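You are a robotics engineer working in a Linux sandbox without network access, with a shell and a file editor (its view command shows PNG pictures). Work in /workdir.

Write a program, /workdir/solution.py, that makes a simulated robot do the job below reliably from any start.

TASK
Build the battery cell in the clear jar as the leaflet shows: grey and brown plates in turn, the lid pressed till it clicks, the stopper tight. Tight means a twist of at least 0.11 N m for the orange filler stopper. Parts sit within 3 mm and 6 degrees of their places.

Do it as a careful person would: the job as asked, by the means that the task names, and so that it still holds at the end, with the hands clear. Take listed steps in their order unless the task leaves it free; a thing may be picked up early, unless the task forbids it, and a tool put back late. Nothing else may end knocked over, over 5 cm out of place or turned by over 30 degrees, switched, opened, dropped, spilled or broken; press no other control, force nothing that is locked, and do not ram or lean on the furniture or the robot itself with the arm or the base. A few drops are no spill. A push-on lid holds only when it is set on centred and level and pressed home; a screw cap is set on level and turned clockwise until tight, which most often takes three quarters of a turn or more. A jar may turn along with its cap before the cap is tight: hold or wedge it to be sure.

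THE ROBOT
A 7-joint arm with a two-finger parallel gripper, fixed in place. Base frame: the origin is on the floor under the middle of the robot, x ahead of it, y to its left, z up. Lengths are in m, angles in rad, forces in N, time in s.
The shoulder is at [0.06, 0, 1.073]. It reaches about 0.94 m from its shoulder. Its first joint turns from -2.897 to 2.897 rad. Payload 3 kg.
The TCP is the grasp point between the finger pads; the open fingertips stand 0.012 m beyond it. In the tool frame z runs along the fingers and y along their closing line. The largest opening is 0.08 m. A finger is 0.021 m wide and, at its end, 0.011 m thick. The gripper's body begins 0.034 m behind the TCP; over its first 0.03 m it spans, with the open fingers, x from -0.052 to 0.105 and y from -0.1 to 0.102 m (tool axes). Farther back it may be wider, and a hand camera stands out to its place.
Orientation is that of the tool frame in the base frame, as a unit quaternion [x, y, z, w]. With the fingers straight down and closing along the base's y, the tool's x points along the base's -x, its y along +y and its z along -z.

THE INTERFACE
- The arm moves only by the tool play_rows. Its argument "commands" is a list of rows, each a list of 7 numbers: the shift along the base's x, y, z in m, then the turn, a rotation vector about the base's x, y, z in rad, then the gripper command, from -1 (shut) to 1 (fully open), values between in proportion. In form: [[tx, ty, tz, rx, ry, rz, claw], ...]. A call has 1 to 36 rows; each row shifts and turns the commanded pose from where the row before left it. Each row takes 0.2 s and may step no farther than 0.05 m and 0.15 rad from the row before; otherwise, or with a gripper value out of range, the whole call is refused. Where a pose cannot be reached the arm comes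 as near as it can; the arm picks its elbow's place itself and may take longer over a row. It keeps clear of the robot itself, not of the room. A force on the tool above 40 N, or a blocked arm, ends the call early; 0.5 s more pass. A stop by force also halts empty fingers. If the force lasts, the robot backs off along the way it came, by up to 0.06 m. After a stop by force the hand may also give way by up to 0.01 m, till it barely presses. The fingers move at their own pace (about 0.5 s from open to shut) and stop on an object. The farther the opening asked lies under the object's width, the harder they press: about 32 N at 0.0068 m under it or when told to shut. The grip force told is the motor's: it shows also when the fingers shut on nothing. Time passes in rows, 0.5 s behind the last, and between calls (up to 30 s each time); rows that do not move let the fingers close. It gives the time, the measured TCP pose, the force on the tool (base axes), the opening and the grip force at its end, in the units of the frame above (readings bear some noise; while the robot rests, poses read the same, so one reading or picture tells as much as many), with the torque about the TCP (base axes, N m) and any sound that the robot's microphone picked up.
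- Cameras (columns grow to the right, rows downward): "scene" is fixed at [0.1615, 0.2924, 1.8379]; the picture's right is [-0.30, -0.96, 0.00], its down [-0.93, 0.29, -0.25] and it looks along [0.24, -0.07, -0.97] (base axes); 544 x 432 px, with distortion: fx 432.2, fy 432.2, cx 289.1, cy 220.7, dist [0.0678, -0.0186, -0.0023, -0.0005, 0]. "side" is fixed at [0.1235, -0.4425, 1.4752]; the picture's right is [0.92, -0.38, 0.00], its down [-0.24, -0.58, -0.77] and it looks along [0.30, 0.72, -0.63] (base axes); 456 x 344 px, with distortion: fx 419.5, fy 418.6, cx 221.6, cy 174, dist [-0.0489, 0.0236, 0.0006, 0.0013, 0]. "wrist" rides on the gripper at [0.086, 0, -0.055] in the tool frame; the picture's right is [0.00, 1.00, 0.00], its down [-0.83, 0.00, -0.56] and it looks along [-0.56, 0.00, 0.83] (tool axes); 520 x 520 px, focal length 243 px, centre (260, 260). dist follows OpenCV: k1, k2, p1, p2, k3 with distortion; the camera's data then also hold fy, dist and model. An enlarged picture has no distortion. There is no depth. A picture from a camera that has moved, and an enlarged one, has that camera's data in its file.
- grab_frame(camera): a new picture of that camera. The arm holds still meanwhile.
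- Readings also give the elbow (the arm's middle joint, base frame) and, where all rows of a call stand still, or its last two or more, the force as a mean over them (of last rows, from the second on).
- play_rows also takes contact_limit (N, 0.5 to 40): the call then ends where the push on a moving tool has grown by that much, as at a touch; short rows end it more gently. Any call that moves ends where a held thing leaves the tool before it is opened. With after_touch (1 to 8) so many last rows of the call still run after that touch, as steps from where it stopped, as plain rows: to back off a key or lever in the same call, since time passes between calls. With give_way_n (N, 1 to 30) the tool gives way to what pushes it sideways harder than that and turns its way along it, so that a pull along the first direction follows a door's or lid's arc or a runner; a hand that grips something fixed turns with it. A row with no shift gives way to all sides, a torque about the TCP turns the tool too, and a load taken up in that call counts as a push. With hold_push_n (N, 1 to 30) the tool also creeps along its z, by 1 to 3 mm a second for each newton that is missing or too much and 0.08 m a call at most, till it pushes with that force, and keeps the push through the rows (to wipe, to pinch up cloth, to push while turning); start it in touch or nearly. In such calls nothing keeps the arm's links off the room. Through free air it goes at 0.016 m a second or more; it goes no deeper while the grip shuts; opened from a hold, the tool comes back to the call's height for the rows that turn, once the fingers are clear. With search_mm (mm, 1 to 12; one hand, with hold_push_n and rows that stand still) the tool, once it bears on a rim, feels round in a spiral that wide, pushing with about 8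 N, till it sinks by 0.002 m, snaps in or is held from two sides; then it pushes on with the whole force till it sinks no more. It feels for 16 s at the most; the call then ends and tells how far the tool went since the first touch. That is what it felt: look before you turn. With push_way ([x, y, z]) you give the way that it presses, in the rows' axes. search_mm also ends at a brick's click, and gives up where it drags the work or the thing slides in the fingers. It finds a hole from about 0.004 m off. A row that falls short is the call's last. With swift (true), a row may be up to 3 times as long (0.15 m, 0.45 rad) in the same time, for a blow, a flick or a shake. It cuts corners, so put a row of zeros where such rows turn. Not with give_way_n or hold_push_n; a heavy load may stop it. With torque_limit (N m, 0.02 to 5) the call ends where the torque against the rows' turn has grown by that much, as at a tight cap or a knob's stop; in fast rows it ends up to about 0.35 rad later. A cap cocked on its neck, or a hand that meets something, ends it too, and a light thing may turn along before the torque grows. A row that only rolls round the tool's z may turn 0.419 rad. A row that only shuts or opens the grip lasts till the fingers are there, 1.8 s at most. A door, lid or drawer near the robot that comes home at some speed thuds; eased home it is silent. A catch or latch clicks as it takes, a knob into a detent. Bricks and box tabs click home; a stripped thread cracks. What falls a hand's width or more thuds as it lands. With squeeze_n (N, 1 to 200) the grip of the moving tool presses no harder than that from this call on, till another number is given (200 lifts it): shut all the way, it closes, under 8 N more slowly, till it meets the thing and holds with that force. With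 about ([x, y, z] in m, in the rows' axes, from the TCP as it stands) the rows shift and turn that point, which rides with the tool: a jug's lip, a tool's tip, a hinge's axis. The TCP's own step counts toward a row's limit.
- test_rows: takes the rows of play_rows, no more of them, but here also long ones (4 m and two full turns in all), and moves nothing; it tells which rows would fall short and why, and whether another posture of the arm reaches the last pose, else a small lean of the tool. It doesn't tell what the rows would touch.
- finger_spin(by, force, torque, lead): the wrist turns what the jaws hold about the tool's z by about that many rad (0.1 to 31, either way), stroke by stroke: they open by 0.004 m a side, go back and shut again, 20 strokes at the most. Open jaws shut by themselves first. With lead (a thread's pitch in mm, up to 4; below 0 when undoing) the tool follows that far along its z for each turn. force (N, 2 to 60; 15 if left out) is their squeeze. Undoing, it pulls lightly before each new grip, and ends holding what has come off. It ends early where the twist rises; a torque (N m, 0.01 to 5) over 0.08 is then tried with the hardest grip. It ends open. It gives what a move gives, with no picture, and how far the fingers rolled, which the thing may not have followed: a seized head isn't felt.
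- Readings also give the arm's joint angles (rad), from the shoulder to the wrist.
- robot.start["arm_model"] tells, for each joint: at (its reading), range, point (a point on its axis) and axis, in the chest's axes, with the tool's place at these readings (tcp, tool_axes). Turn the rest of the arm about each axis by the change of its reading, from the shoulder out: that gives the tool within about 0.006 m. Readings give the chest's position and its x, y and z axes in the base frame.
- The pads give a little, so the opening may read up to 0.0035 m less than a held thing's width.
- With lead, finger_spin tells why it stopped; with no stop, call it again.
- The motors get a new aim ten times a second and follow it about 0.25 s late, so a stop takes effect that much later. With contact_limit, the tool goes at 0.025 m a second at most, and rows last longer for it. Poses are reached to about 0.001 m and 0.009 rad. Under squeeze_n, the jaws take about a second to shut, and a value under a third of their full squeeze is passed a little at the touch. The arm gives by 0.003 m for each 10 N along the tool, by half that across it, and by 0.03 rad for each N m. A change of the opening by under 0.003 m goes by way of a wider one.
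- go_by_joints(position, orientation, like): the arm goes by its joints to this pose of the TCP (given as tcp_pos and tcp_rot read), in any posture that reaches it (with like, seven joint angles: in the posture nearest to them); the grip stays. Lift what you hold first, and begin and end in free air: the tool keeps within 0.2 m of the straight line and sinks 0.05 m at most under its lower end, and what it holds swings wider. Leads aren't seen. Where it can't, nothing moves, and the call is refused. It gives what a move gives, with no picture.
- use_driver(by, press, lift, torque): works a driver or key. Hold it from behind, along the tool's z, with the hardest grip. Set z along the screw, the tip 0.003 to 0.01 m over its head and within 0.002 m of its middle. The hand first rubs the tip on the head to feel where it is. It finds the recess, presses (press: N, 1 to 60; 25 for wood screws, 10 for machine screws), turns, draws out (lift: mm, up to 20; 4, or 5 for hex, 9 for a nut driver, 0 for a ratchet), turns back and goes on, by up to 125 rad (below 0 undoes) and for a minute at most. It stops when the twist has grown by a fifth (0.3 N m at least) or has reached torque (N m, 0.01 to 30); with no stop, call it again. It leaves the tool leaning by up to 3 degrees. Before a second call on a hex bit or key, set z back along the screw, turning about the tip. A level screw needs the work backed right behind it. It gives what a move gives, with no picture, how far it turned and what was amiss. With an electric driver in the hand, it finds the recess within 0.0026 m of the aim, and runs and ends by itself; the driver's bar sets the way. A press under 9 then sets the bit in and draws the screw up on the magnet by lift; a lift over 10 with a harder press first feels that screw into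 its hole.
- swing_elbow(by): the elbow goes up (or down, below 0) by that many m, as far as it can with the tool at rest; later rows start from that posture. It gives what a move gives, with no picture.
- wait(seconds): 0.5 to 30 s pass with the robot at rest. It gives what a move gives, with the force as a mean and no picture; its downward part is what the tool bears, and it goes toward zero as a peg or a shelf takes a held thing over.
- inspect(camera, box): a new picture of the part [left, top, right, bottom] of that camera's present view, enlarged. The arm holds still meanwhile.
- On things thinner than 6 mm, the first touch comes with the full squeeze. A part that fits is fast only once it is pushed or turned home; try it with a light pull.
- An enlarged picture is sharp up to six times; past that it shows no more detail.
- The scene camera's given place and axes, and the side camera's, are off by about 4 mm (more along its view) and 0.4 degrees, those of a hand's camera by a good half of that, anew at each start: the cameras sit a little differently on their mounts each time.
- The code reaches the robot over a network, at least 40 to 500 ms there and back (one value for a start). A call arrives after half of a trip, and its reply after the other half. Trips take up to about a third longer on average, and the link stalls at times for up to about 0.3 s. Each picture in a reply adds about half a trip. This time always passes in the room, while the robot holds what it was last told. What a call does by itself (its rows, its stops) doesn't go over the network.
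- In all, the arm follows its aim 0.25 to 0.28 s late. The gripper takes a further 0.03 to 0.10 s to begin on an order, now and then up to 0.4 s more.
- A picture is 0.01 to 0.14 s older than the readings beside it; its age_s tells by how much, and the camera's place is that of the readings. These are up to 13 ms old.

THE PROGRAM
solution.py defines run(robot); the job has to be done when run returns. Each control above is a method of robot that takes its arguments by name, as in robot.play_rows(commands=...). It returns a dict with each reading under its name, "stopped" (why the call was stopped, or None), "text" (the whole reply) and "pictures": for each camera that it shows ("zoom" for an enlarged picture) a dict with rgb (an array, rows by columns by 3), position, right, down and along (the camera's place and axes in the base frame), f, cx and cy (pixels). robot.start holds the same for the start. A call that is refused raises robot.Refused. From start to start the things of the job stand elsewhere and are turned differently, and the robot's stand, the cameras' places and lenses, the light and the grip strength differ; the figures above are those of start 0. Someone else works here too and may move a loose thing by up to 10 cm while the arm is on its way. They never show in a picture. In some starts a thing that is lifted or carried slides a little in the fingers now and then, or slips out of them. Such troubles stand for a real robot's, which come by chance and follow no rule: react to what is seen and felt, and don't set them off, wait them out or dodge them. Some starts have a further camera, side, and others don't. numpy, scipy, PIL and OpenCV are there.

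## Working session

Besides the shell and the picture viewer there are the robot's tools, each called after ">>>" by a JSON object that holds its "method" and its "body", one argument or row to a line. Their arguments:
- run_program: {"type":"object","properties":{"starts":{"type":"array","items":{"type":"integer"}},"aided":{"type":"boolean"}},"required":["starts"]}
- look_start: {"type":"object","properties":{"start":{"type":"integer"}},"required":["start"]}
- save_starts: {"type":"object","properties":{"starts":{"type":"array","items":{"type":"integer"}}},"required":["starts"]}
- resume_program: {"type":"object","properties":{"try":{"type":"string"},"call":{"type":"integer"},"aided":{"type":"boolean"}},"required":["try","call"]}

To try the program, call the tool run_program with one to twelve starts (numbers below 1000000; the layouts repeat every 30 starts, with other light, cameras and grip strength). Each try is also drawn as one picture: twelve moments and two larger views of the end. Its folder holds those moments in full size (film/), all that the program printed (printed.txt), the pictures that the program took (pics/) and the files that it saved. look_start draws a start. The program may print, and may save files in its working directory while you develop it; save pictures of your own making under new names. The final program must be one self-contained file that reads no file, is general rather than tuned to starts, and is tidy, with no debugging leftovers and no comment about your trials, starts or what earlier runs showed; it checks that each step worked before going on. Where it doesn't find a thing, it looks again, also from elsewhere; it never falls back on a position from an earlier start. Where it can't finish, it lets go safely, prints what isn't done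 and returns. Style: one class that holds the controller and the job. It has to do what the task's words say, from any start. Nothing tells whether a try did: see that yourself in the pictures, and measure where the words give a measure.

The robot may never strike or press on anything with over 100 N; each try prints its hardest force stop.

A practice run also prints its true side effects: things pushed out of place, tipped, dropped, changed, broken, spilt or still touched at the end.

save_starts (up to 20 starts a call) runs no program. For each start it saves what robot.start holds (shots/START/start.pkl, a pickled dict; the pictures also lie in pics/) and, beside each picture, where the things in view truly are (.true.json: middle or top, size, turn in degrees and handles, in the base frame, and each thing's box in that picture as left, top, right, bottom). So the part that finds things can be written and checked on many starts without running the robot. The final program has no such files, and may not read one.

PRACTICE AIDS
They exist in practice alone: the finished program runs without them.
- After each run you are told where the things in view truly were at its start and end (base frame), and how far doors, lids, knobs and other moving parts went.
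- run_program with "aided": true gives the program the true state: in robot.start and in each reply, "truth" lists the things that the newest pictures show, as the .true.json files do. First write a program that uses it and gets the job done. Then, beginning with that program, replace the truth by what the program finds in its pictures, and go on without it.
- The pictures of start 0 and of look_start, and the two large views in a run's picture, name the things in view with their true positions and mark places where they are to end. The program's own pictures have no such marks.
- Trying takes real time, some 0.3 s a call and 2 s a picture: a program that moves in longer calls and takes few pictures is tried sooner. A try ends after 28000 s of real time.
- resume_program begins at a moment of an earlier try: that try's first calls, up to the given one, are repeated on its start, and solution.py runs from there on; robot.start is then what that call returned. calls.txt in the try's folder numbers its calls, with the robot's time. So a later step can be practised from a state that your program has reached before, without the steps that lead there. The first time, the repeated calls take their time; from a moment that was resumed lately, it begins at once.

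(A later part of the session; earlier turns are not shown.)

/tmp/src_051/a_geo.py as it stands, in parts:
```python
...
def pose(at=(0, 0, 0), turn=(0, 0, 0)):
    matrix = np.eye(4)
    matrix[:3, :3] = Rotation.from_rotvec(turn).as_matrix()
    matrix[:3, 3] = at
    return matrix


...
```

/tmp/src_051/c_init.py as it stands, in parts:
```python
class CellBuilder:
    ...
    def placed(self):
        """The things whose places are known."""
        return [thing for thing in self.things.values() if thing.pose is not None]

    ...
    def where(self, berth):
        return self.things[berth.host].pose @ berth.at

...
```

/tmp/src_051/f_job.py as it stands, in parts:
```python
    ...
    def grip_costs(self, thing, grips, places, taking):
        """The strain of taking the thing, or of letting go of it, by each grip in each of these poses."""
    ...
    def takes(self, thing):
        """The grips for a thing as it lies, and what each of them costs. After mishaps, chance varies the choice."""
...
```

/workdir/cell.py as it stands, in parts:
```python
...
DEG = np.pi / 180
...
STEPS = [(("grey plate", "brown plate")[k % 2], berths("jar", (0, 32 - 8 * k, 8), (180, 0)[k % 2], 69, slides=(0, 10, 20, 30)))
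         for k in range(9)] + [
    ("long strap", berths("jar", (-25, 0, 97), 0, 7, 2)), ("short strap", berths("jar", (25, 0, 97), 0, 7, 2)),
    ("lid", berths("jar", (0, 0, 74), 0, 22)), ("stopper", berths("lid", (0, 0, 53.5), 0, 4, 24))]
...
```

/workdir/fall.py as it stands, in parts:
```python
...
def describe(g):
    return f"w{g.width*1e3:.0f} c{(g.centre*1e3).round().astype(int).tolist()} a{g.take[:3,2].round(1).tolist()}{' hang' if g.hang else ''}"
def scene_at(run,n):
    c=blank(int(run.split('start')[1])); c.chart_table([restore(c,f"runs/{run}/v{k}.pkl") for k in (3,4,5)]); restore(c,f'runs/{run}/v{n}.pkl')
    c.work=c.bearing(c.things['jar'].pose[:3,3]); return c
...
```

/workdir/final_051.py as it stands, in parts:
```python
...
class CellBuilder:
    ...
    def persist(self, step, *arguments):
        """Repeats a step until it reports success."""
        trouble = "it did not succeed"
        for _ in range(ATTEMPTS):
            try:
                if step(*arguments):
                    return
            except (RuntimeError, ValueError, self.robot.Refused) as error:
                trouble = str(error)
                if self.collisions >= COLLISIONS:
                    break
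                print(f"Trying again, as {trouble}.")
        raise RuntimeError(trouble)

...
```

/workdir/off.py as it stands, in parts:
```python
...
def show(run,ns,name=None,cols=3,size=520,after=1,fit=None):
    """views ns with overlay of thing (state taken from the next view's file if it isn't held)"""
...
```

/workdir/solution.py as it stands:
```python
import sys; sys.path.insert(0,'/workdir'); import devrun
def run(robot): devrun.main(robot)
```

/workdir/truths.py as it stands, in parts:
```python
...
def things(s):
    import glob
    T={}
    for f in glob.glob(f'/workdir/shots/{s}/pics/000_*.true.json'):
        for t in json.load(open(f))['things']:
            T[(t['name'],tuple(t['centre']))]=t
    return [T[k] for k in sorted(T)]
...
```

>>> {"method": "run_program", "body": {
  "starts": [241,242,243,245,246,247,248,249,250,251,252,253]
}}

```text
start 241: the program ran to its end; ended at 641 s after 303 calls; force stops 0; side effects: none; picture: runs/052_start241/film.png
truly, at the start (base frame, m): grey negative plate middle [0.078, 0.669, 0.794], turned -63.0 degrees; grey negative plate middle [0.113, 0.688, 0.794], turned -63.0 degrees; grey negative plate middle [0.149, 0.706, 0.794], turned -63.0 degrees; grey negative plate middle [0.184, 0.724, 0.794], turned -63.0 degrees; grey negative plate middle [0.22, 0.743, 0.794], turned -63.0 degrees; long post strap middle [0.076, 0.513, 0.758], turned -110.0 degrees; brown positive plate middle [0.476, 0.358, 0.794], turned -33.0 degrees; brown positive plate middle [0.498, 0.391, 0.794], turned -33.0 degrees; brown positive plate middle [0.52, 0.425, 0.794], turned -33.0 degrees; brown positive plate middle [0.541, 0.458, 0.794], turned -33.0 degrees; short post strap middle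 [0.442, 0.256, 0.758], turned -17.0 degrees; black cell lid middle [0.39, 0.659, 0.767], turned 154.0 degrees; orange filler stopper middle [0.381, 0.434, 0.754], turned -148.0 degrees; brown plate board middle [0.509, 0.408, 0.753], turned -33.0 degrees; clear cell jar middle [0.29, 0.502, 0.792], turned -45.0 degrees; vent rest middle [0.449, 0.548, 0.748], turned -45.0 degrees
truly, at the end (base frame, m): grey negative plate middle [0.313, 0.524, 0.808], turned -45.0 degrees; grey negative plate middle [0.301, 0.513, 0.808], turned -45.0 degrees; grey negative plate middle [0.29, 0.502, 0.808], turned -45.0 degrees; grey negative plate middle [0.279, 0.49, 0.808], turned -45.0 degrees; grey negative plate middle [0.267, 0.479, 0.808], turned -45.0 degrees; long post strap middle [0.272, 0.52, 0.867], turned -45.0 degrees; brown positive plate middle [0.307, 0.518, 0.808], turned -45.0 degrees; brown positive plate middle [0.296, 0.507, 0.808], turned -45.0 degrees; brown positive plate middle [0.285, 0.496, 0.808], turned -45.0 degrees; brown positive plate middle [0.274, 0.484, 0.808], turned -45.0 degrees; short post strap middle [0.309, 0.483, 0.867], turned -45.0 degrees; black cell lid middle [0.29, 0.501, 0.854], turned -45.0 degrees; orange filler stopper middle [0.29, 0.501, 0.887], turned 179.0 degrees; clear cell jar middle [0.29, 0.501, 0.792], turned -45.0 degrees

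start 242: the program ran to its end; ended at 645 s after 289 calls; force stops 0; side effects: none; picture: runs/052_start242/film.png
truly, at the start (base frame, m): grey negative plate middle [0.447, 0.362, 0.794], turned -66.0 degrees; grey negative plate middle [0.484, 0.378, 0.794], turned -66.0 degrees; grey negative plate middle [0.52, 0.395, 0.794], turned -66.0 degrees; grey negative plate middle [0.557, 0.411, 0.794], turned -66.0 degrees; grey negative plate middle [0.593, 0.427, 0.794], turned -66.0 degrees; long post strap middle [0.322, 0.304, 0.758], turned 81.0 degrees; brown positive plate middle [0.399, -0.014, 0.794], turned -112.0 degrees; brown positive plate middle [0.436, -0.029, 0.794], turned -112.0 degrees; brown positive plate middle [0.474, -0.044, 0.794], turned -112.0 degrees; brown positive plate middle [0.511, -0.058, 0.794], turned -112.0 degrees; short post strap middle [0.528, -0.215, 0.758], turned 38.0 degrees; black cell lid middle [0.607, 0.219, 0.767], turned 83.0 degrees; orange filler stopper middle [0.705, -0.05, 0.754], turned -1.0 degrees; clear cell jar middle [0.46, 0.15, 0.792], turned -90.0 degrees; brown plate board middle [0.455, -0.036, 0.753], turned -112.0 degrees; vent rest middle [0.605, 0.07, 0.748], turned -90.0 degrees
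truly, at the end (base frame, m): grey negative plate middle [0.492, 0.151, 0.808], turned -90.0 degrees; grey negative plate middle [0.476, 0.15, 0.808], turned -90.0 degrees; grey negative plate middle [0.46, 0.151, 0.808], turned -90.0 degrees; grey negative plate middle [0.444, 0.151, 0.808], turned -90.0 degrees; grey negative plate middle [0.428, 0.15, 0.808], turned -90.0 degrees; long post strap middle [0.461, 0.175, 0.867], turned 90.0 degrees; brown positive plate middle [0.485, 0.15, 0.808], turned -90.0 degrees; brown positive plate middle [0.469, 0.15, 0.808], turned -90.0 degrees; brown positive plate middle [0.453, 0.15, 0.808], turned -90.0 degrees; brown positive plate middle [0.437, 0.15, 0.808], turned -90.0 degrees; short post strap middle [0.461, 0.125, 0.867], turned 89.0 degrees; black cell lid middle [0.46, 0.15, 0.854], turned -90.0 degrees; orange filler stopper middle [0.46, 0.15, 0.887], turned 69.0 degrees; clear cell jar middle [0.46, 0.15, 0.792], turned -90.0 degrees; vent rest middle [0.605, 0.07, 0.748], turned -90.0 degrees; brown plate board middle [0.455, -0.036, 0.753], turned -112.0 degrees

start 243: the program ran to its end; ended at 572 s after 259 calls; force stops 0; side effects: none; picture: runs/052_start243/film.png
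truly, at the start (base frame, m): grey negative plate middle [0.067, 0.592, 0.794], turned -42.0 degrees; grey negative plate middle [0.094, 0.621, 0.794], turned -42.0 degrees; grey negative plate middle [0.121, 0.651, 0.794], turned -42.0 degrees; grey negative plate middle [0.149, 0.68, 0.794], turned -42.0 degrees; grey negative plate middle [0.176, 0.71, 0.794], turned -42.0 degrees; long post strap middle [0.06, 0.807, 0.758], turned -53.0 degrees; brown positive plate middle [0.363, 0.276, 0.794], turned -48.0 degrees; brown positive plate middle [0.393, 0.303, 0.794], turned -48.0 degrees; brown positive plate middle [0.423, 0.329, 0.794], turned -48.0 degrees; brown positive plate middle [0.453, 0.356, 0.794], turned -48.0 degrees; short post strap middle [0.528, 0.484, 0.758], turned -111.0 degrees; black cell lid middle [0.254, 0.807, 0.767], turned 149.0 degrees; orange filler stopper middle [0.22, 0.427, 0.754], turned -90.0 degrees; clear cell jar middle [0.29, 0.502, 0.792], turned -45.0 degrees; grey plate board middle [0.121, 0.651, 0.753], turned -42.0 degrees
truly, at the end (base frame, m): grey negative plate middle [0.313, 0.525, 0.808], turned -45.0 degrees; grey negative plate middle [0.301, 0.514, 0.808], turned -45.0 degrees; grey negative plate middle [0.29, 0.503, 0.808], turned -45.0 degrees; grey negative plate middle [0.278, 0.492, 0.808], turned -45.0 degrees; grey negative plate middle [0.267, 0.48, 0.808], turned -45.0 degrees; long post strap middle [0.272, 0.521, 0.867], turned -45.0 degrees; brown positive plate middle [0.307, 0.519, 0.808], turned -45.0 degrees; brown positive plate middle [0.295, 0.508, 0.808], turned -45.0 degrees; brown positive plate middle [0.284, 0.497, 0.808], turned -45.0 degrees; brown positive plate middle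 [0.272, 0.486, 0.808], turned -45.0 degrees; short post strap middle [0.307, 0.486, 0.867], turned -46.0 degrees; black cell lid middle [0.29, 0.503, 0.853], turned -45.0 degrees; orange filler stopper middle [0.29, 0.503, 0.887], turned -30.0 degrees; clear cell jar middle [0.29, 0.502, 0.792], turned -45.0 degrees; brown plate board middle [0.408, 0.316, 0.753], turned -48.0 degrees

start 245: the program ran to its end; ended at 591 s after 283 calls; force stops 0; side effects: none; picture: runs/052_start245/film.png
truly, at the start (base frame, m): grey negative plate middle [0.38, 0.384, 0.794], turned -82.0 degrees; grey negative plate middle [0.419, 0.39, 0.794], turned -82.0 degrees; grey negative plate middle [0.459, 0.396, 0.794], turned -82.0 degrees; grey negative plate middle [0.499, 0.401, 0.794], turned -82.0 degrees; grey negative plate middle [0.538, 0.407, 0.794], turned -82.0 degrees; long post strap middle [0.46, 0.53, 0.758], turned 96.0 degrees; brown positive plate middle [0.388, -0.046, 0.794], turned -56.0 degrees; brown positive plate middle [0.421, -0.024, 0.794], turned -56.0 degrees; brown positive plate middle [0.455, -0.002, 0.794], turned -56.0 degrees; brown positive plate middle [0.488, 0.02, 0.794], turned -56.0 degrees; short post strap middle [0.364, -0.239, 0.758], turned 142.0 degrees; black cell lid middle [0.633, -0.018, 0.767], turned -113.0 degrees; orange filler stopper middle [0.678, 0.219, 0.754], turned 171.0 degrees; brown plate board middle [0.438, -0.013, 0.753], turned -56.0 degrees; vent rest middle [0.605, 0.12, 0.748], turned -90.0 degrees; clear cell jar middle [0.46, 0.2, 0.792], turned -90.0 degrees
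truly, at the end (base frame, m): grey negative plate middle [0.492, 0.2, 0.808], turned -90.0 degrees; grey negative plate middle [0.476, 0.2, 0.808], turned -90.0 degrees; grey negative plate middle [0.46, 0.2, 0.808], turned -90.0 degrees; grey negative plate middle [0.444, 0.2, 0.808], turned -90.0 degrees; grey negative plate middle [0.428, 0.201, 0.808], turned -90.0 degrees; long post strap middle [0.459, 0.225, 0.867], turned 90.0 degrees; brown positive plate middle [0.484, 0.201, 0.808], turned -90.0 degrees; brown positive plate middle [0.468, 0.201, 0.808], turned -90.0 degrees; brown positive plate middle [0.452, 0.201, 0.808], turned -90.0 degrees; brown positive plate middle [0.436, 0.2, 0.808], turned -90.0 degrees; short post strap middle [0.46, 0.176, 0.867], turned -90.0 degrees; black cell lid middle [0.459, 0.2, 0.854], turned -90.0 degrees; orange filler stopper middle [0.459, 0.2, 0.887], turned -133.0 degrees; clear cell jar middle [0.46, 0.2, 0.792], turned -90.0 degrees; vent rest middle [0.605, 0.12, 0.748], turned -90.0 degrees; brown plate board middle [0.438, -0.013, 0.753], turned -56.0 degrees

start 246: the program ran to its end; ended at 607 s after 267 calls; force stops 0; side effects: none; picture: runs/052_start246/film.png
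truly, at the start (base frame, m): grey negative plate middle [-0.016, 0.672, 0.794], turned -58.0 degrees; grey negative plate middle [0.018, 0.693, 0.794], turned -58.0 degrees; grey negative plate middle [0.052, 0.714, 0.794], turned -58.0 degrees; grey negative plate middle [0.086, 0.735, 0.794], turned -58.0 degrees; grey negative plate middle [0.12, 0.757, 0.794], turned -58.0 degrees; long post strap middle [0.133, 0.613, 0.758], turned -66.0 degrees; brown positive plate middle [0.262, 0.351, 0.794], turned -79.0 degrees; brown positive plate middle [0.301, 0.359, 0.794], turned -79.0 degrees; brown positive plate middle [0.34, 0.367, 0.794], turned -79.0 degrees; brown positive plate middle [0.38, 0.375, 0.794], turned -79.0 degrees; short post strap middle [0.561, 0.451, 0.758], turned 143.0 degrees; black cell lid middle [0.286, 0.742, 0.767], turned -137.0 degrees; orange filler stopper middle [0.09, 0.549, 0.754], turned -147.0 degrees
truly, at the end (base frame, m): grey negative plate middle [0.277, 0.56, 0.808], turned -45.0 degrees; grey negative plate middle [0.266, 0.548, 0.808], turned -45.0 degrees; grey negative plate middle [0.255, 0.537, 0.808], turned -45.0 degrees; grey negative plate middle [0.243, 0.526, 0.808], turned -45.0 degrees; grey negative plate middle [0.232, 0.515, 0.808], turned -45.0 degrees; long post strap middle [0.238, 0.555, 0.867], turned -45.0 degrees; brown positive plate middle [0.272, 0.554, 0.808], turned -45.0 degrees; brown positive plate middle [0.26, 0.543, 0.808], turned -45.0 degrees; brown positive plate middle [0.249, 0.532, 0.808], turned -45.0 degrees; brown positive plate middle [0.238, 0.52, 0.808], turned -45.0 degrees; short post strap middle [0.272, 0.519, 0.867], turned 135.0 degrees; black cell lid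 middle [0.254, 0.537, 0.854], turned -45.0 degrees; orange filler stopper middle [0.254, 0.537, 0.887], turned -155.0 degrees; clear cell jar middle [0.254, 0.537, 0.792], turned -45.0 degrees; brown plate board middle [0.321, 0.362, 0.753], turned -79.0 degrees

start 247: the program ran to its end; ended at 503 s after 245 calls; force stops 0; side effects: none; picture: runs/052_start247/film.png
truly, at the start (base frame, m): grey negative plate middle [0.039, 0.645, 0.794], turned -23.0 degrees; grey negative plate middle [0.055, 0.682, 0.794], turned -23.0 degrees; grey negative plate middle [0.07, 0.719, 0.794], turned -23.0 degrees; grey negative plate middle [0.086, 0.755, 0.794], turned -23.0 degrees; grey negative plate middle [0.102, 0.792, 0.794], turned -23.0 degrees; long post strap middle [-0.095, 0.785, 0.758], turned 147.0 degrees; brown positive plate middle [0.285, 0.373, 0.794], turned -43.0 degrees; brown positive plate middle [0.313, 0.403, 0.794], turned -43.0 degrees; brown positive plate middle [0.34, 0.432, 0.794], turned -43.0 degrees; brown positive plate middle [0.368, 0.461, 0.794], turned -43.0 degrees; short post strap middle [0.567, 0.573, 0.758], turned 98.0 degrees; black cell lid middle [0.268, 0.813, 0.767], turned 16.0 degrees; orange filler stopper middle [0.464, 0.638, 0.754], turned -10.0 degrees; brown plate board middle [0.327, 0.417, 0.753], turned -43.0 degrees; clear cell jar middle [0.219, 0.643, 0.792], turned -45.0 degrees; vent rest middle [0.378, 0.689, 0.748], turned -45.0 degrees
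truly, at the end (base frame, m): grey negative plate middle [0.241, 0.666, 0.808], turned -45.0 degrees; grey negative plate middle [0.23, 0.655, 0.808], turned -45.0 degrees; grey negative plate middle [0.218, 0.644, 0.808], turned -45.0 degrees; grey negative plate middle [0.207, 0.632, 0.808], turned -45.0 degrees; grey negative plate middle [0.196, 0.621, 0.808], turned -45.0 degrees; long post strap middle [0.2, 0.661, 0.867], turned 135.0 degrees; brown positive plate middle [0.235, 0.661, 0.808], turned -45.0 degrees; brown positive plate middle [0.224, 0.65, 0.808], turned -45.0 degrees; brown positive plate middle [0.212, 0.638, 0.808], turned -45.0 degrees; brown positive plate middle [0.201, 0.627, 0.808], turned -45.0 degrees; short post strap middle [0.236, 0.626, 0.867], turned 135.0 degrees; black cell lid middle [0.218, 0.643, 0.853], turned -45.0 degrees; orange filler stopper middle [0.218, 0.643, 0.887], turned 31.0 degrees; brown plate board middle [0.327, 0.417, 0.753], turned -43.0 degrees; clear cell jar middle [0.219, 0.643, 0.792], turned -45.0 degrees

start 248: the program ran to its end; ended at 551 s after 285 calls; force stops 0; side effects: none; picture: runs/052_start248/film.png
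truly, at the start (base frame, m): grey negative plate middle [0.026, 0.557, 0.794], turned -50.0 degrees; grey negative plate middle [0.057, 0.583, 0.794], turned -50.0 degrees; grey negative plate middle [0.088, 0.609, 0.794], turned -50.0 degrees; grey negative plate middle [0.118, 0.634, 0.794], turned -50.0 degrees; grey negative plate middle [0.149, 0.66, 0.794], turned -50.0 degrees; long post strap middle [0.117, 0.451, 0.758], turned -44.0 degrees; brown positive plate middle [0.385, 0.222, 0.794], turned -20.0 degrees; brown positive plate middle [0.399, 0.259, 0.794], turned -20.0 degrees; brown positive plate middle [0.413, 0.297, 0.794], turned -20.0 degrees; brown positive plate middle [0.427, 0.334, 0.794], turned -20.0 degrees; short post strap middle [0.58, 0.222, 0.758], turned 172.0 degrees; black cell lid middle [0.321, 0.629, 0.767], turned -40.0 degrees; orange filler stopper middle [0.589, 0.36, 0.754], turned -45.0 degrees; brown plate board middle [0.406, 0.278, 0.753], turned -20.0 degrees
truly, at the end (base frame, m): grey negative plate middle [0.311, 0.454, 0.808], turned -45.0 degrees; grey negative plate middle [0.3, 0.443, 0.808], turned -45.0 degrees; grey negative plate middle [0.289, 0.432, 0.808], turned -45.0 degrees; grey negative plate middle [0.277, 0.42, 0.808], turned -45.0 degrees; grey negative plate middle [0.266, 0.409, 0.808], turned -45.0 degrees; long post strap middle [0.271, 0.449, 0.867], turned -45.0 degrees; brown positive plate middle [0.306, 0.448, 0.808], turned -45.0 degrees; brown positive plate middle [0.295, 0.437, 0.808], turned -45.0 degrees; brown positive plate middle [0.284, 0.426, 0.808], turned -45.0 degrees; brown positive plate middle [0.273, 0.414, 0.808], turned -45.0 degrees; short post strap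 middle [0.307, 0.413, 0.867], turned 135.0 degrees; black cell lid middle [0.289, 0.431, 0.854], turned -45.0 degrees; orange filler stopper middle [0.289, 0.431, 0.887], turned 21.0 degrees; clear cell jar middle [0.289, 0.431, 0.792], turned -45.0 degrees; brown plate board middle [0.406, 0.278, 0.753], turned -20.0 degrees

start 249: the program ran to its end; ended at 622 s after 286 calls; force stops 0; side effects: none; picture: runs/052_start249/film.png
truly, at the start (base frame, m): grey negative plate middle [0.148, 0.707, 0.794], turned -35.0 degrees; grey negative plate middle [0.171, 0.74, 0.794], turned -35.0 degrees; grey negative plate middle [0.194, 0.773, 0.794], turned -35.0 degrees; grey negative plate middle [0.217, 0.806, 0.794], turned -35.0 degrees; grey negative plate middle [0.24, 0.838, 0.794], turned -35.0 degrees; long post strap middle [0.36, 0.636, 0.758], turned -152.0 degrees; brown positive plate middle [0.414, 0.269, 0.794], turned -14.0 degrees; brown positive plate middle [0.424, 0.308, 0.794], turned -14.0 degrees; brown positive plate middle [0.433, 0.347, 0.794], turned -14.0 degrees; brown positive plate middle [0.443, 0.386, 0.794], turned -14.0 degrees; short post strap middle [0.594, 0.477, 0.758], turned 118.0 degrees; black cell lid middle [0.443, 0.697, 0.767], turned 125.0 degrees; orange filler stopper middle [0.181, 0.571, 0.754], turned -4.0 degrees; brown plate board middle [0.429, 0.327, 0.753], turned -14.0 degrees
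truly, at the end (base frame, m): grey negative plate middle [0.348, 0.56, 0.808], turned -45.0 degrees; grey negative plate middle [0.337, 0.549, 0.808], turned -45.0 degrees; grey negative plate middle [0.325, 0.537, 0.808], turned -45.0 degrees; grey negative plate middle [0.314, 0.526, 0.808], turned -45.0 degrees; grey negative plate middle [0.303, 0.515, 0.808], turned -45.0 degrees; long post strap middle [0.308, 0.556, 0.867], turned 135.0 degrees; brown positive plate middle [0.342, 0.554, 0.808], turned -45.0 degrees; brown positive plate middle [0.331, 0.543, 0.808], turned -45.0 degrees; brown positive plate middle [0.32, 0.532, 0.808], turned -45.0 degrees; brown positive plate middle [0.308, 0.521, 0.808], turned -45.0 degrees; short post strap middle [0.344, 0.52, 0.867], turned 135.0 degrees; black cell lid middle [0.326, 0.538, 0.854], turned -45.0 degrees; orange filler stopper middle [0.326, 0.538, 0.887], turned -49.0 degrees; clear cell jar middle [0.325, 0.537, 0.792], turned -45.0 degrees; brown plate board middle [0.429, 0.327, 0.753], turned -14.0 degrees

start 250: the program ran to its end; ended at 574 s after 271 calls; force stops 0; side effects: none; picture: runs/052_start250/film.png
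truly, at the start (base frame, m): grey negative plate middle [0.1, 0.545, 0.794], turned -31.0 degrees; grey negative plate middle [0.12, 0.579, 0.794], turned -31.0 degrees; grey negative plate middle [0.141, 0.613, 0.794], turned -31.0 degrees; grey negative plate middle [0.162, 0.648, 0.794], turned -31.0 degrees; grey negative plate middle [0.182, 0.682, 0.794], turned -31.0 degrees; long post strap middle [-0.044, 0.736, 0.758], turned -80.0 degrees; brown positive plate middle [0.369, 0.179, 0.794], turned -32.0 degrees; brown positive plate middle [0.39, 0.213, 0.794], turned -32.0 degrees; brown positive plate middle [0.411, 0.247, 0.794], turned -32.0 degrees; brown positive plate middle [0.432, 0.281, 0.794], turned -32.0 degrees; short post strap middle [0.211, 0.327, 0.758], turned -178.0 degrees; black cell lid middle [0.466, 0.409, 0.767], turned 54.0 degrees; orange filler stopper middle [0.291, 0.592, 0.754], turned -80.0 degrees; clear cell jar middle [0.255, 0.467, 0.792], turned -45.0 degrees; grey plate board middle [0.141, 0.613, 0.753], turned -31.0 degrees
truly, at the end (base frame, m): grey negative plate middle [0.278, 0.489, 0.808], turned -45.0 degrees; grey negative plate middle [0.267, 0.478, 0.808], turned -45.0 degrees; grey negative plate middle [0.255, 0.467, 0.808], turned -45.0 degrees; grey negative plate middle [0.243, 0.455, 0.808], turned -45.0 degrees; grey negative plate middle [0.232, 0.444, 0.808], turned -45.0 degrees; long post strap middle [0.237, 0.485, 0.867], turned -46.0 degrees; brown positive plate middle [0.272, 0.484, 0.808], turned -45.0 degrees; brown positive plate middle [0.261, 0.472, 0.808], turned -45.0 degrees; brown positive plate middle [0.25, 0.461, 0.808], turned -45.0 degrees; brown positive plate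 middle [0.238, 0.449, 0.808], turned -45.0 degrees; short post strap middle [0.273, 0.449, 0.867], turned -45.0 degrees; black cell lid middle [0.255, 0.467, 0.854], turned -45.0 degrees; orange filler stopper middle [0.255, 0.467, 0.887], turned 119.0 degrees; clear cell jar middle [0.255, 0.467, 0.792], turned -45.0 degrees

start 251: the program ran to its end; ended at 609 s after 280 calls; force stops 0; side effects: none; picture: runs/052_start251/film.png
truly, at the start (base frame, m): grey negative plate middle [0.452, -0.489, 0.794], turned -175.0 degrees; grey negative plate middle [0.455, -0.529, 0.794], turned -175.0 degrees; grey negative plate middle [0.459, -0.569, 0.794], turned -175.0 degrees; grey negative plate middle [0.462, -0.609, 0.794], turned -175.0 degrees; grey negative plate middle [0.465, -0.649, 0.794], turned -175.0 degrees; long post strap middle [0.217, -0.344, 0.758], turned -129.0 degrees; brown positive plate middle [0.042, -0.357, 0.794], turned 168.0 degrees; brown positive plate middle [0.034, -0.396, 0.794], turned 168.0 degrees; brown positive plate middle [0.026, -0.435, 0.794], turned 168.0 degrees; brown positive plate middle [0.018, -0.475, 0.794], turned 168.0 degrees; short post strap middle [-0.187, -0.478, 0.758], turned -112.0 degrees; black cell lid middle [0.325, -0.57, 0.767], turned 1.0 degrees; orange filler stopper middle [0.2, -0.601, 0.754], turned 92.0 degrees; clear cell jar middle [0.2, -0.46, 0.792], turned 180.0 degrees; brown plate board middle [0.03, -0.416, 0.753], turned 168.0 degrees; vent rest middle [0.12, -0.605, 0.748], turned 180.0 degrees
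truly, at the end (base frame, m): grey negative plate middle [0.2, -0.492, 0.808], turned 180.0 degrees; grey negative plate middle [0.199, -0.476, 0.808], turned 180.0 degrees; grey negative plate middle [0.2, -0.461, 0.808], turned 180.0 degrees; grey negative plate middle [0.199, -0.444, 0.808], turned 180.0 degrees; grey negative plate middle [0.199, -0.429, 0.808], turned -180.0 degrees; long post strap middle [0.225, -0.461, 0.867], turned 0.0 degrees; brown positive plate middle [0.199, -0.485, 0.808], turned 180.0 degrees; brown positive plate middle [0.199, -0.469, 0.808], turned 180.0 degrees; brown positive plate middle [0.199, -0.453, 0.808], turned 180.0 degrees; brown positive plate middle [0.199, -0.437, 0.808], turned 180.0 degrees; short post strap middle [0.174, -0.461, 0.867], turned 0.0 degrees; black cell lid middle [0.199, -0.461, 0.855], turned 180.0 degrees; orange filler stopper middle [0.199, -0.461, 0.888], turned 10.0 degrees; clear cell jar middle [0.2, -0.46, 0.792], turned 180.0 degrees; brown plate board middle [0.03, -0.416, 0.753], turned 168.0 degrees; vent rest middle [0.12, -0.605, 0.748], turned 180.0 degrees

start 252: the program ran to its end; ended at 769 s after 305 calls; force stops 0; side effects: none; picture: runs/052_start252/film.png
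truly, at the start (base frame, m): grey negative plate middle [0.382, 0.428, 0.794], turned -106.0 degrees; grey negative plate middle [0.421, 0.417, 0.794], turned -106.0 degrees; grey negative plate middle [0.459, 0.406, 0.794], turned -106.0 degrees; grey negative plate middle [0.497, 0.394, 0.794], turned -106.0 degrees; grey negative plate middle [0.536, 0.383, 0.794], turned -106.0 degrees; long post strap middle [0.464, 0.643, 0.758], turned -27.0 degrees; brown positive plate middle [0.558, 0.005, 0.794], turned -103.0 degrees; brown positive plate middle [0.597, -0.004, 0.794], turned -103.0 degrees; brown positive plate middle [0.636, -0.012, 0.794], turned -103.0 degrees; brown positive plate middle [0.675, -0.021, 0.794], turned -103.0 degrees; short post strap middle [0.486, -0.192, 0.758], turned 115.0 degrees; black cell lid middle [0.679, 0.244, 0.767], turned 8.0 degrees; orange filler stopper middle [0.618, 0.181, 0.754], turned -94.0 degrees; grey plate board middle [0.459, 0.406, 0.753], turned -106.0 degrees
truly, at the end (base frame, m): grey negative plate middle [0.542, 0.2, 0.808], turned -90.0 degrees; grey negative plate middle [0.526, 0.2, 0.808], turned -91.0 degrees; grey negative plate middle [0.51, 0.201, 0.808], turned -91.0 degrees; grey negative plate middle [0.494, 0.2, 0.808], turned -90.0 degrees; grey negative plate middle [0.478, 0.201, 0.808], turned -90.0 degrees; long post strap middle [0.51, 0.226, 0.867], turned -91.0 degrees; brown positive plate middle [0.534, 0.2, 0.808], turned -91.0 degrees; brown positive plate middle [0.518, 0.201, 0.808], turned -91.0 degrees; brown positive plate middle [0.502, 0.201, 0.808], turned -91.0 degrees; brown positive plate middle [0.486, 0.201, 0.808], turned -91.0 degrees; short post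 strap middle [0.51, 0.176, 0.867], turned 89.0 degrees; black cell lid middle [0.51, 0.2, 0.854], turned -90.0 degrees; orange filler stopper middle [0.51, 0.2, 0.887], turned -7.0 degrees; clear cell jar middle [0.51, 0.2, 0.792], turned -90.0 degrees

start 253: the program ran to its end; ended at 780 s after 334 calls; force stops 0; side effects: none; picture: runs/052_start253/film.png
truly, at the start (base frame, m): grey negative plate middle [0.397, 0.517, 0.794], turned -87.0 degrees; grey negative plate middle [0.437, 0.519, 0.794], turned -87.0 degrees; grey negative plate middle [0.477, 0.521, 0.794], turned -87.0 degrees; grey negative plate middle [0.517, 0.523, 0.794], turned -87.0 degrees; grey negative plate middle [0.557, 0.525, 0.794], turned -87.0 degrees; long post strap middle [0.518, 0.63, 0.758], turned -66.0 degrees; brown positive plate middle [0.432, 0.026, 0.794], turned -93.0 degrees; brown positive plate middle [0.472, 0.023, 0.794], turned -93.0 degrees; brown positive plate middle [0.512, 0.021, 0.794], turned -93.0 degrees; brown positive plate middle [0.552, 0.019, 0.794], turned -93.0 degrees; short post strap middle [0.407, 0.181, 0.758], turned -149.0 degrees; black cell lid middle [0.666, 0.506, 0.767], turned 180.0 degrees; orange filler stopper middle [0.699, 0.079, 0.754], turned -94.0 degrees; brown plate board middle [0.492, 0.022, 0.753], turned -93.0 degrees
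truly, at the end (base frame, m): grey negative plate middle [0.542, 0.299, 0.808], turned -90.0 degrees; grey negative plate middle [0.526, 0.299, 0.808], turned -90.0 degrees; grey negative plate middle [0.51, 0.299, 0.808], turned -90.0 degrees; grey negative plate middle [0.494, 0.299, 0.808], turned -90.0 degrees; grey negative plate middle [0.478, 0.299, 0.808], turned -90.0 degrees; long post strap middle [0.509, 0.324, 0.867], turned -90.0 degrees; brown positive plate middle [0.534, 0.3, 0.808], turned -90.0 degrees; brown positive plate middle [0.518, 0.3, 0.808], turned -90.0 degrees; brown positive plate middle [0.502, 0.3, 0.808], turned -90.0 degrees; brown positive plate middle [0.486, 0.299, 0.808], turned -90.0 degrees; short post strap middle [0.509, 0.274, 0.867], turned 90.0 degrees; black cell lid middle [0.509, 0.299, 0.854], turned -90.0 degrees; orange filler stopper middle [0.509, 0.299, 0.887], turned -48.0 degrees; clear cell jar middle [0.51, 0.3, 0.792], turned -90.0 degrees; brown plate board middle [0.492, 0.022, 0.753], turned -93.0 degrees
```

```bash
cd /workdir; cp final_051.py solution.py; for d in runs/052_*; do echo "== ${d#runs/} $(grep -h "Trying\|Giving\|passed its\|HEARD\|Error\|could not\|built\|drag" $d/log.txt | sed 's/Trying again, as //' | cut -c1-80 | uniq -c | sed 's/^ *//; s/^1 //' | tr '\n' ';')"; done
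```

```text
== 052_start241 the grey plate 2 slipped out of the fingers.;[85|498] HEARD snap;The cell is built.;
== 052_start242 the short strap is not where it was.;[81|489] HEARD snap;[90|591] HEARD pop;[91|608] HEARD snap;The cell is built.;
== 052_start243 [77|452] HEARD snap;[85|501] HEARD pop;[85|503] HEARD snap;The cell is built.;
== 052_start245 the long strap slipped out of the fingers.;[84|460] HEARD snap;The cell is built.;
== 052_start246 the brown plate 4 slipped out of the fingers.;[84|486] HEARD snap;The cell is built.;
== 052_start247 [75|388] HEARD snap;The cell is built.;
== 052_start248 [73|396] HEARD snap;The cell is built.;
== 052_start249 the short strap is not where it was.;[81|477] HEARD snap;The cell is built.;
== 052_start250 the grey plate 3 slipped out of the fingers.;[84|448] HEARD snap;The cell is built.;
== 052_start251 [75|437] HEARD snap;[83|486] HEARD pop;[84|500] HEARD snap;[85|520] HEARD pop;[86|539] HEARD snap;The cell is built.;
== 052_start252 [77|493] HEARD snap;the stopper had to be laid down.;The cell is built.;
== 052_start253 2 the short strap slipped out of the fingers.;[97|609] HEARD snap;The cell is built.;
```

```bash
cd /workdir; for r in 242 243 251 252; do echo "== $r"; grep -v "  cand\|find \|STOPPED it has\|STOPPED the twist" runs/052_start$r/log.txt | sed -n '/seated lid/,$p' | grep -v "confirm\|seated" | cut -c1-135 | head -42; done
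```

```text
== 242
[85|503] plan stopper 0.7 (0.0286, array([ 0.,  0., -1.]), 'lid')
[87|524] grip stopper 0.0273 [ 0.8  0.  -0.1  0.   0.4  0.2]
[88|526] held stopper [0.56, 0.44] 0.86 [ 0.2 -0.5 -0.6 -0.4  0.9  0. ]
[88|526] plan stopper 0.85 (0.0273, array([ 0., -0., -1.]), 'lid')
[89|530] held stopper [0.64, 0.56] 0.91 [ 0.4 -0.  -0.2 -0.2  0.6 -0. ]
[89|537] lower stopper 3 2.2 [-0.1 -0.3 -0.4] snap
[90|591] HEARD pop
[90|591] spin it has come off its thread and is still held 9.774 [ 0.1 -0.   0.2  2.6  0.   0.6 -1.4]
[91|593] height 0.0495
[91|608] HEARD snap
[91|608] press 15 0.8793 [-1.1  1.1  3. ] snappopsnap
[92|638] spin the twist at the wrist rose to the torque asked for 2.356 [ 0.1 -0.1  0.3  2.6  0.   0.6  0.3]
[93|641] height 0.0472
The cell is built.
real 800 cpu 74 MB 289
== 243
[81|467] plan stopper 1.98 (0.0286, array([-0.2, -0. , -1. ]), 'lid')
[83|489] grip stopper 0.0277 [ 0.5 -0.1  0.1  0.   0.2 -0.3]
[84|490] held stopper [0.59, 0.57] 0.84 [ 0.7  0.7 -0.8 -0.6  0.3  0. ]
[84|490] plan stopper 1.35 (0.0277, array([-0.2, -0. , -1. ]), 'lid')
[85|495] held stopper [0.58, 0.49] 0.81 [ 0.8  0.2 -0.3 -0.2  1.  -0. ]
[85|501] HEARD pop
[85|501] lower stopper 3 1.3 [-1.1 -0.2  0.3] snappop
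[85|503] HEARD snap
[86|566] spin the twist at the wrist rose to the torque asked for 12.078 [ 0.8  0.3  0.3  2.2 -0.1  0.7  0.5]
[87|568] height 0.0473
The cell is built.
real 742 cpu 73 MB 293
== 251
[79|451] plan stopper 1.61 (0.0286, array([ 0.,  0., -1.]), 'lid')
[81|473] grip stopper 0.0274 [ 1.   0.7 -0.1 -0.3  0.1  0.1]
[82|474] held stopper [0.66, 0.6] 0.88 [ 0.6  0.  -0.5 -0.2  1.4  0. ]
[82|474] plan stopper 0.86 (0.0274, array([ 0.,  0., -1.]), 'lid')
[83|480] held stopper [0.61, 0.53] 0.88 [ 0.4 -0.  -0.1  0.3  0.4  0. ]
[83|486] HEARD pop
[83|486] lower stopper 3 1.3 [ 0.4  1.8 -0.1] snappop
[84|500] HEARD snap
[84|500] press 15 0.8804 [-0.6 -0.1  2. ] snappopsnap
[85|520] HEARD pop
[85|520] spin it has come off its thread and is still held 1.92 [-1.5  0.1  0.2  2.4 -0.   0.6  0.4]
[86|523] height 0.0525
[86|539] HEARD snap
[86|539] press 15 0.8804 [0.6 0.  0.8] snappopsnappopsnap
[87|600] spin the twist at the wrist rose to the torque asked for 10.35 [-1.   0.1 -0.3  2.5  0.   0.6 -1.4]
[88|603] height 0.0471
The cell is built.
real 774 cpu 67 MB 290
== 252
[81|511] plan stopper 17.03 (0.0286, array([ 0.2, -0.8, -0.5]), 'lid')
[83|539] grip stopper 0.0311 [-0.5 -0.7 -0.6  0.2  0.1 -0.2]
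[84|541] held stopper [0.58, 0.69] 0.9 [-1.8 -1.7  1.9  0.3  4.3  6.6]
[84|541] plan stopper inf None
Trying again, as the stopper had to be laid down.
[93|620] plan stopper 3.77 (0.0286, array([ 0.2, -0.3, -0.9]), 'lid')
[95|646] grip stopper 0.027 [ 1.1  0.3  0.3 -0.1 -0.1  0.2]
[96|648] held stopper [0.5, 0.36] 0.61 [ 0.3  0.5  0.5 -0.  -0.9  0. ]
[96|648] plan stopper 1.91 (0.027, array([ 0.2, -0.3, -0.9]), 'lid')
[97|658] held stopper [0.64, 0.56] 0.77 [ 0.3  0.   0.  -0.3  0.4 -0. ]
[97|664] lower stopper 3 -0.2 [ 0.1 -1.  -0.8] snap
[98|729] spin it has come off its thread and is still held 12.06 [ 0.4  0.1  0.   2.4 -0.   0.6  0.4]
[99|732] height 0.0474
[99|760] spin the twist at the wrist rose to the torque asked for 0.035 [ 0.3  0.1  0.1  2.4 -0.   0.6 -1.5]
[100|763] height 0.0473
The cell is built.
real 925 cpu 114 MB 296
```

```bash
cd /workdir; grep -h "hemmed" runs/052_start252/log.txt | cut -c1-70; grep -h "hemmed\|plan stopper" runs/035_start162/log.txt | tail -4 | cut -c1-100;  grep "find stopper" runs/052_start252/log.txt | cut -c1-130; ls runs/052_start251 | grep -v pkl
```

```text
[17|102] hemmed 6.8529 inf
[22|141] hemmed 6.8529 inf
[27|172] hemmed 6.8529 inf
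[32|203] hemmed 6.8529 inf
[37|235] hemmed 6.8529 inf
[42|268] hemmed 6.8529 inf
[47|301] hemmed 6.8529 inf
[52|332] hemmed 6.8529 inf
[57|365] hemmed 6.8529 inf
[62|395] hemmed 6.8529 inf
[67|426] hemmed 6.8529 inf
[72|455] hemmed 6.8529 inf
[83|460] plan stopper 21.96 (0.0286, array([ 0. , -1. , -0.3]), 'lid')
[86|488] plan stopper 47.46 (0.0315, array([-0. , -1. , -0.3]), 'base')
[91|520] plan stopper 15.27 (0.0286, array([ 0.7, -0.7, -0.3]), 'lid')
[94|544] plan stopper 10.17 (0.0271, array([ 0.6, -0.6, -0.4]), 'lid')
[14|61] find stopper False [71.2 63.1 61.3 60.4] [616.8 179.6 753.7]
[14|61] find stopper False [71.2 70.8 63.  61.4 61.2 60.6] [616.8 179.6 753.7]
[17|102] find stopper True [73.6 72.8 72.4 72.3 72.2 72.  71.4 70.9 69.7] [617.8 181.1 752.7]
[17|102] find stopper False [] 0
[17|102] find stopper False [71.5] [617.7 181.1 752.8]
[17|102] find stopper False [] 0
[81|511] find stopper True [66.4 66.4 65.4 65.1 64.2 64.  63.7 63.1 62.4] [618.  181.1 753.2]
[81|511] find stopper False [] 0
[81|511] find stopper False [63.1] [617.6 181.2 753.1]
[81|511] find stopper False [] 0
[87|578] find stopper True [75.6 74.  71.1 70.6 68.  67.2 66.8 61.4] [442.6  21.3 753.9]
[87|578] find stopper False [65.8 64.7 64.  63.4] [442.8  22.6 750.6]
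[87|578] find stopper False [69.1 67.9 65.9 64.2 62. ] [444.2  21.3 753.2]
[87|578] find stopper False [64.4 64.  62.8 62.7 62.1] [443.6  22.4 754.5]
[90|599] find stopper True [74.9 74.8 74.5 73.5 53.7 53.2 53.  51.7] [444.6  25.3 753.3]
[90|599] find stopper False [] 0
[90|599] find stopper False [] 0
[90|599] find stopper False [] 0
[93|620] find stopper True [77.5 76.2 76.2 75.6 75.  74.6 55.5 54.4] [444.4  25.2 753.5]
[93|620] find stopper False [] 0
[93|620] find stopper False [] 0
[93|620] find stopper False [] 0
calls.txt
film
film.png
log.txt
pics
printed.txt
solution.py
```

View /workdir/runs/052_start251/film.png

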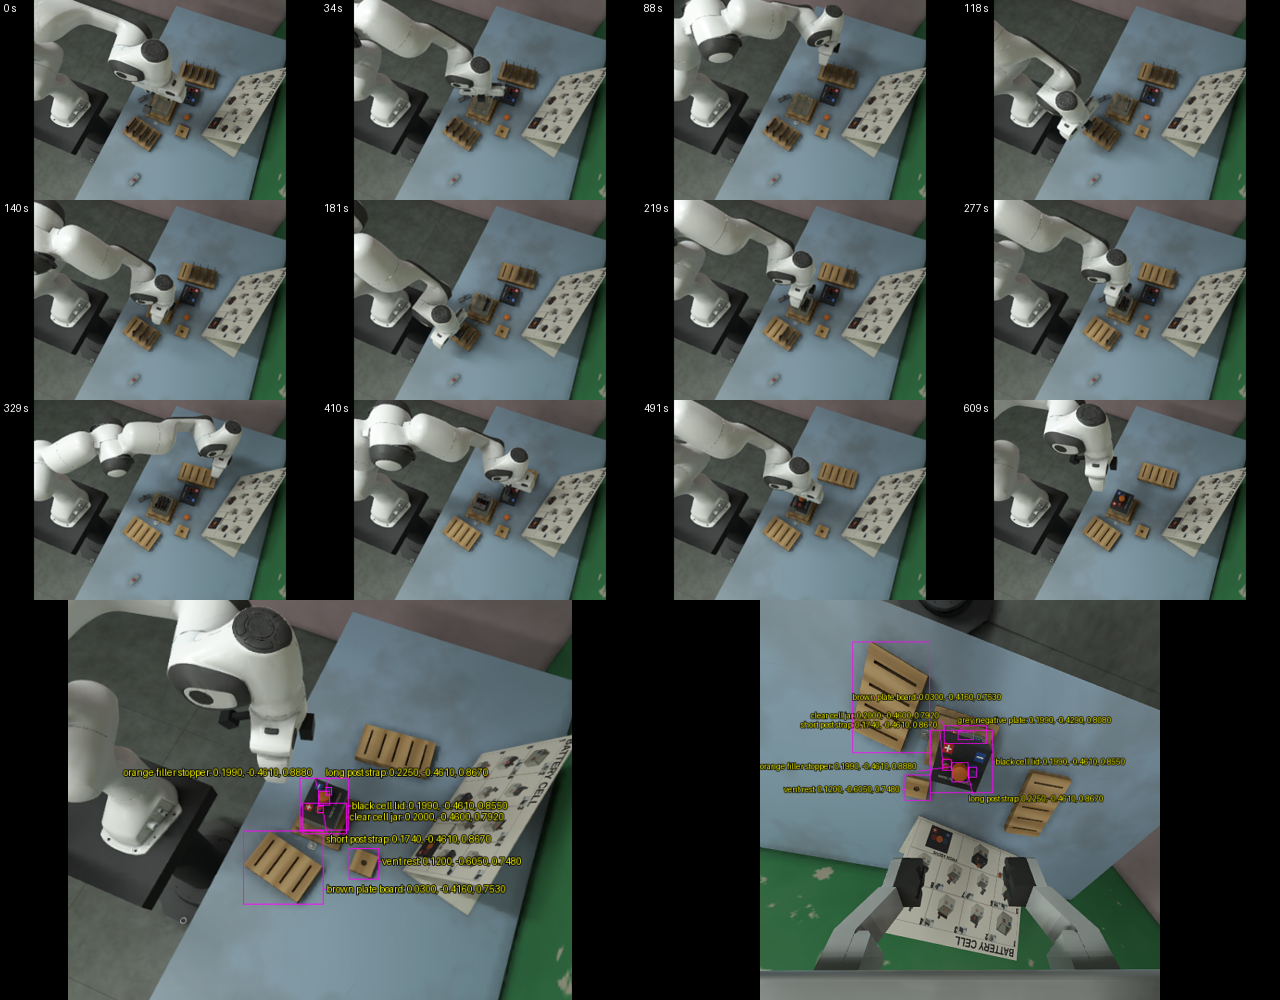

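```bash
cd /workdir; grep -h "press\|seated lid\|confirm lid\|lower lid" runs/052_start251/log.txt | cut -c1-110; echo; for d in runs/05[12]_*; do echo "${d#runs/} $(grep -h "lower lid\|press " $d/log.txt | head -2 | cut -d' ' -f2-5 | tr '\n' ' ') $(grep -h "seated lid" $d/log.txt | tail -1 | cut -d' ' -f4-)"; done | cut -c1-130; grep -n "snap" runs/023_start31/log.txt | head -12 | cut -c1-130
```

```text
[72|410] confirm lid 0.82 0.84 [ 0.6 -1.3 -0.2 -0.2  0.1 -0.1]
[73|413] confirm lid 0.85 0.93 [ 0.2  0.  -0.2  0.1 -0.  -0. ]
[75|435] lower lid 6 1.1 [0.2 0.1 0.4] 
[75|437] press 15 0.881 [-1.1  1.5 -0.9] snap
[76|440] confirm lid 0.67 0.71 [-0.   0.1  0.   0.3 -0.1  0. ]
[76|440] seated lid [-0.3 -0.2  0.   0.2 -0.1 -0.2]
[84|500] press 15 0.8804 [-0.6 -0.1  2. ] snappopsnap
[85|503] confirm lid 0.8 0.84 [-0.1 -0.7  1.2  0.1  0.2 -0.1]
[86|539] press 15 0.8804 [0.6 0.  0.8] snappopsnappopsnap
[87|542] confirm lid 0.75 0.8 [-0.  -0.  -0.2  0.   0.   0. ]

051_start112 lower lid 6 1.8 lower lid 12 1.5  [ 0.3  0.3  0.4 -0.1  0.1 -0.1]
051_start142 lower lid 6 1.4 press 15 0.8809 [-2.7  [ 0.2  0.1 -0.3  0.   0.1 -0.3]
051_start172 lower lid 6 1.5 press 15 0.8799 [-1.6  [-0.1  0.2  0.3 -0.1  0.1 -0.1]
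051_start202 lower lid 6 1.5 lower lid 12 1.3  [ 0.1  0.3 -0.1 -0.2  0.2  0.1]
051_start240 lower lid 6 1.3 press 15 0.8812 [-2.4  [ 0.1 -0.7 -0.1  0.1  0.1 -0.3]
051_start244 lower lid 6 1.3 press 15 0.881 [-0.7  [ 0.2 -0.3  0.2  0.   0.1 -0.1]
051_start255 lower lid 6 1.6 lower lid 12 1.0  [ 0.2  0.4  0.2 -0.1  0.  -0.3]
051_start256 lower lid 6 1.4 press 15 0.883 [-0.4  [ 0.4 -0.2  0.2 -0.5  0.1 -0. ]
051_start259 lower lid 6 1.3 press 15 0.8804 [  [-0.   0.1  0.1 -0.   0.2  0. ]
051_start51 lower lid 6 1.4 press 15 0.881 [-1.7  [-0.1  0.3  0.5  0.1  0.1  0.3]
051_start55 lower lid 6 1.5 press 15 0.8814 [2.1  [ 0.2 -0.  -0.  -0.2  0.3 -0.1]
051_start56 lower lid 6 1.4 press 15 0.8846 [0.2  [-0.   0.1 -0.  -0.2  0.1 -0.4]
052_start241 lower lid 6 1.3 press 15 0.8812 [-0.5  [ 0.2 -0.2 -0.1 -0.1  0.2  0.2]
052_start242 lower lid 6 1.4 press 15 0.8815 [-2.1  [-0.3 -0.1  0.1  0.1  0.3 -0.1]
052_start243 lower lid 6 6.3 lower lid 12 1.3  [ 0.2 -0.3  0.3 -0.5  0.1 -0.1]
052_start245 lower lid 6 1.7 press 15 0.8847 [-2.8  [ 0.3  0.1 -0.2 -0.1 -0.   0. ]
052_start246 lower lid 6 1.5 press 15 0.8812 [-0.3  [-0.2 -0.5 -0.2 -0.1 -0.  -0.1]
052_start247 lower lid 6 1.6 press 15 0.8827 [-0.2  [ 0.1 -0.3  0.1 -0.2 -0.2  0.1]
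052_start248 lower lid 6 0.8 press 15 0.8812 [  [-0.5  0.1  0.  -0.1  0.3 -0.3]
052_start249 lower lid 6 1.3 press 15 0.8814 [-0.3  [ 0.1  0.4  0.  -0.2  0.2  0.2]
052_start250 lower lid 6 1.2 press 15 0.8805 [-0.7  [ 0.4  0.2  0.2 -0.1  0.1 -0. ]
052_start251 lower lid 6 1.1 press 15 0.881 [-1.1  [-0.3 -0.2  0.   0.2 -0.1 -0.2]
052_start252 lower lid 6 6.0 lower lid 12 0.9  [ 0.2 -0.5  0.1  0.1 -0.1 -0.1]
052_start253 lower lid 6 5.2 lower lid 12 1.0  [ 0.  -0.4  0.1 -0.1  0.2 -0.2]
193:[79|483] HEARD snap
194:[79|483] press 15 0.8808 [ 1.  -1.5  0.2] snap
231:[87|548] lower stopper 3 2.5 [-0.3  0.8  0.8] snap
247:[91|695] HEARD snap
257:[94|771] HEARD snap
```

```bash
cd /workdir; cat > /tmp/t.py <<'E'
from mc import *
c=scene_at('052_start252',82); t=c.things['stopper']
B=np.linalg.inv(c.things['base'].pose)
for o in c.placed():
    if o.kind in('stopper','rest','leaflet','brown rack','grey rack'): print(o.name,(B@o.pose)[:3,3]*1e3,o.pose[2,:3])
g,co=c.takes(t); seats=STEPS[-1][1]
for j in np.argsort(co)[:10]:
    if not np.isfinite(co[j]): break
    sc=c.grip_costs(t,[g[j]],[c.where(s) for s in seats],False).min()
    print(round(co[j],1),round(sc,1),describe(g[j]),round(g[j].twist/DEG),'tilt',round(np.degrees(np.arccos(-(t.pose@g[j].take)[2,2]))))
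c=scene_at('052_start252',18); t=c.things['stopper']
g,co=c.takes(t); print(co.min())
E
python3 - < /tmp/t.py; python3 - <<'E'
import sys; sys.path.insert(0,'/workdir')
from off import *
show('052_start252',[79,82,83,84],'stopper',cols=4,size=330)
E
```

```text
leaflet [-64.84 284.69  -3.46] [ 0.   -0.51  0.86]
brown rack [208.45 106.98  -0.96] [ 0. -0.  1.]
grey rack [-205.54  -51.39   -0.82] [-0.  0.  1.]
stopper [18.14 94.14 13.46] [-0.3   0.95  0.05]
rest [ 81.67 144.35   1.03] [-0.  0.  1.]
6.5 15.5 w29 c[0, 0, 18] a[0.2, -0.9, -0.3] 20 tilt 12
7.6 15.5 w29 c[0, 0, 18] a[0.5, -0.8, -0.3] 20 tilt 17
8.0 14.8 w29 c[0, 0, 18] a[0.2, -0.9, -0.3] 20 tilt 12
8.6 8.4 w29 c[0, 0, 18] a[0.2, -0.8, -0.5] 20 tilt 27
8.7 14.8 w29 c[0, 0, 18] a[0.0, -1.0, -0.3] 20 tilt 21
8.8 8.8 w29 c[0, 0, 18] a[0.4, -0.7, -0.5] 20 tilt 30
8.9 14.8 w29 c[0, 0, 18] a[0.0, -1.0, -0.3] 0 tilt 21
9.1 14.8 w29 c[0, 0, 18] a[0.5, -0.8, -0.3] 20 tilt 17
9.4 inf w29 c[0, 0, 18] a[0.0, -1.0, -0.0] 0 tilt 18
9.6 14.8 w29 c[0, 0, 18] a[0.0, -1.0, -0.3] -20 tilt 21
inf
```

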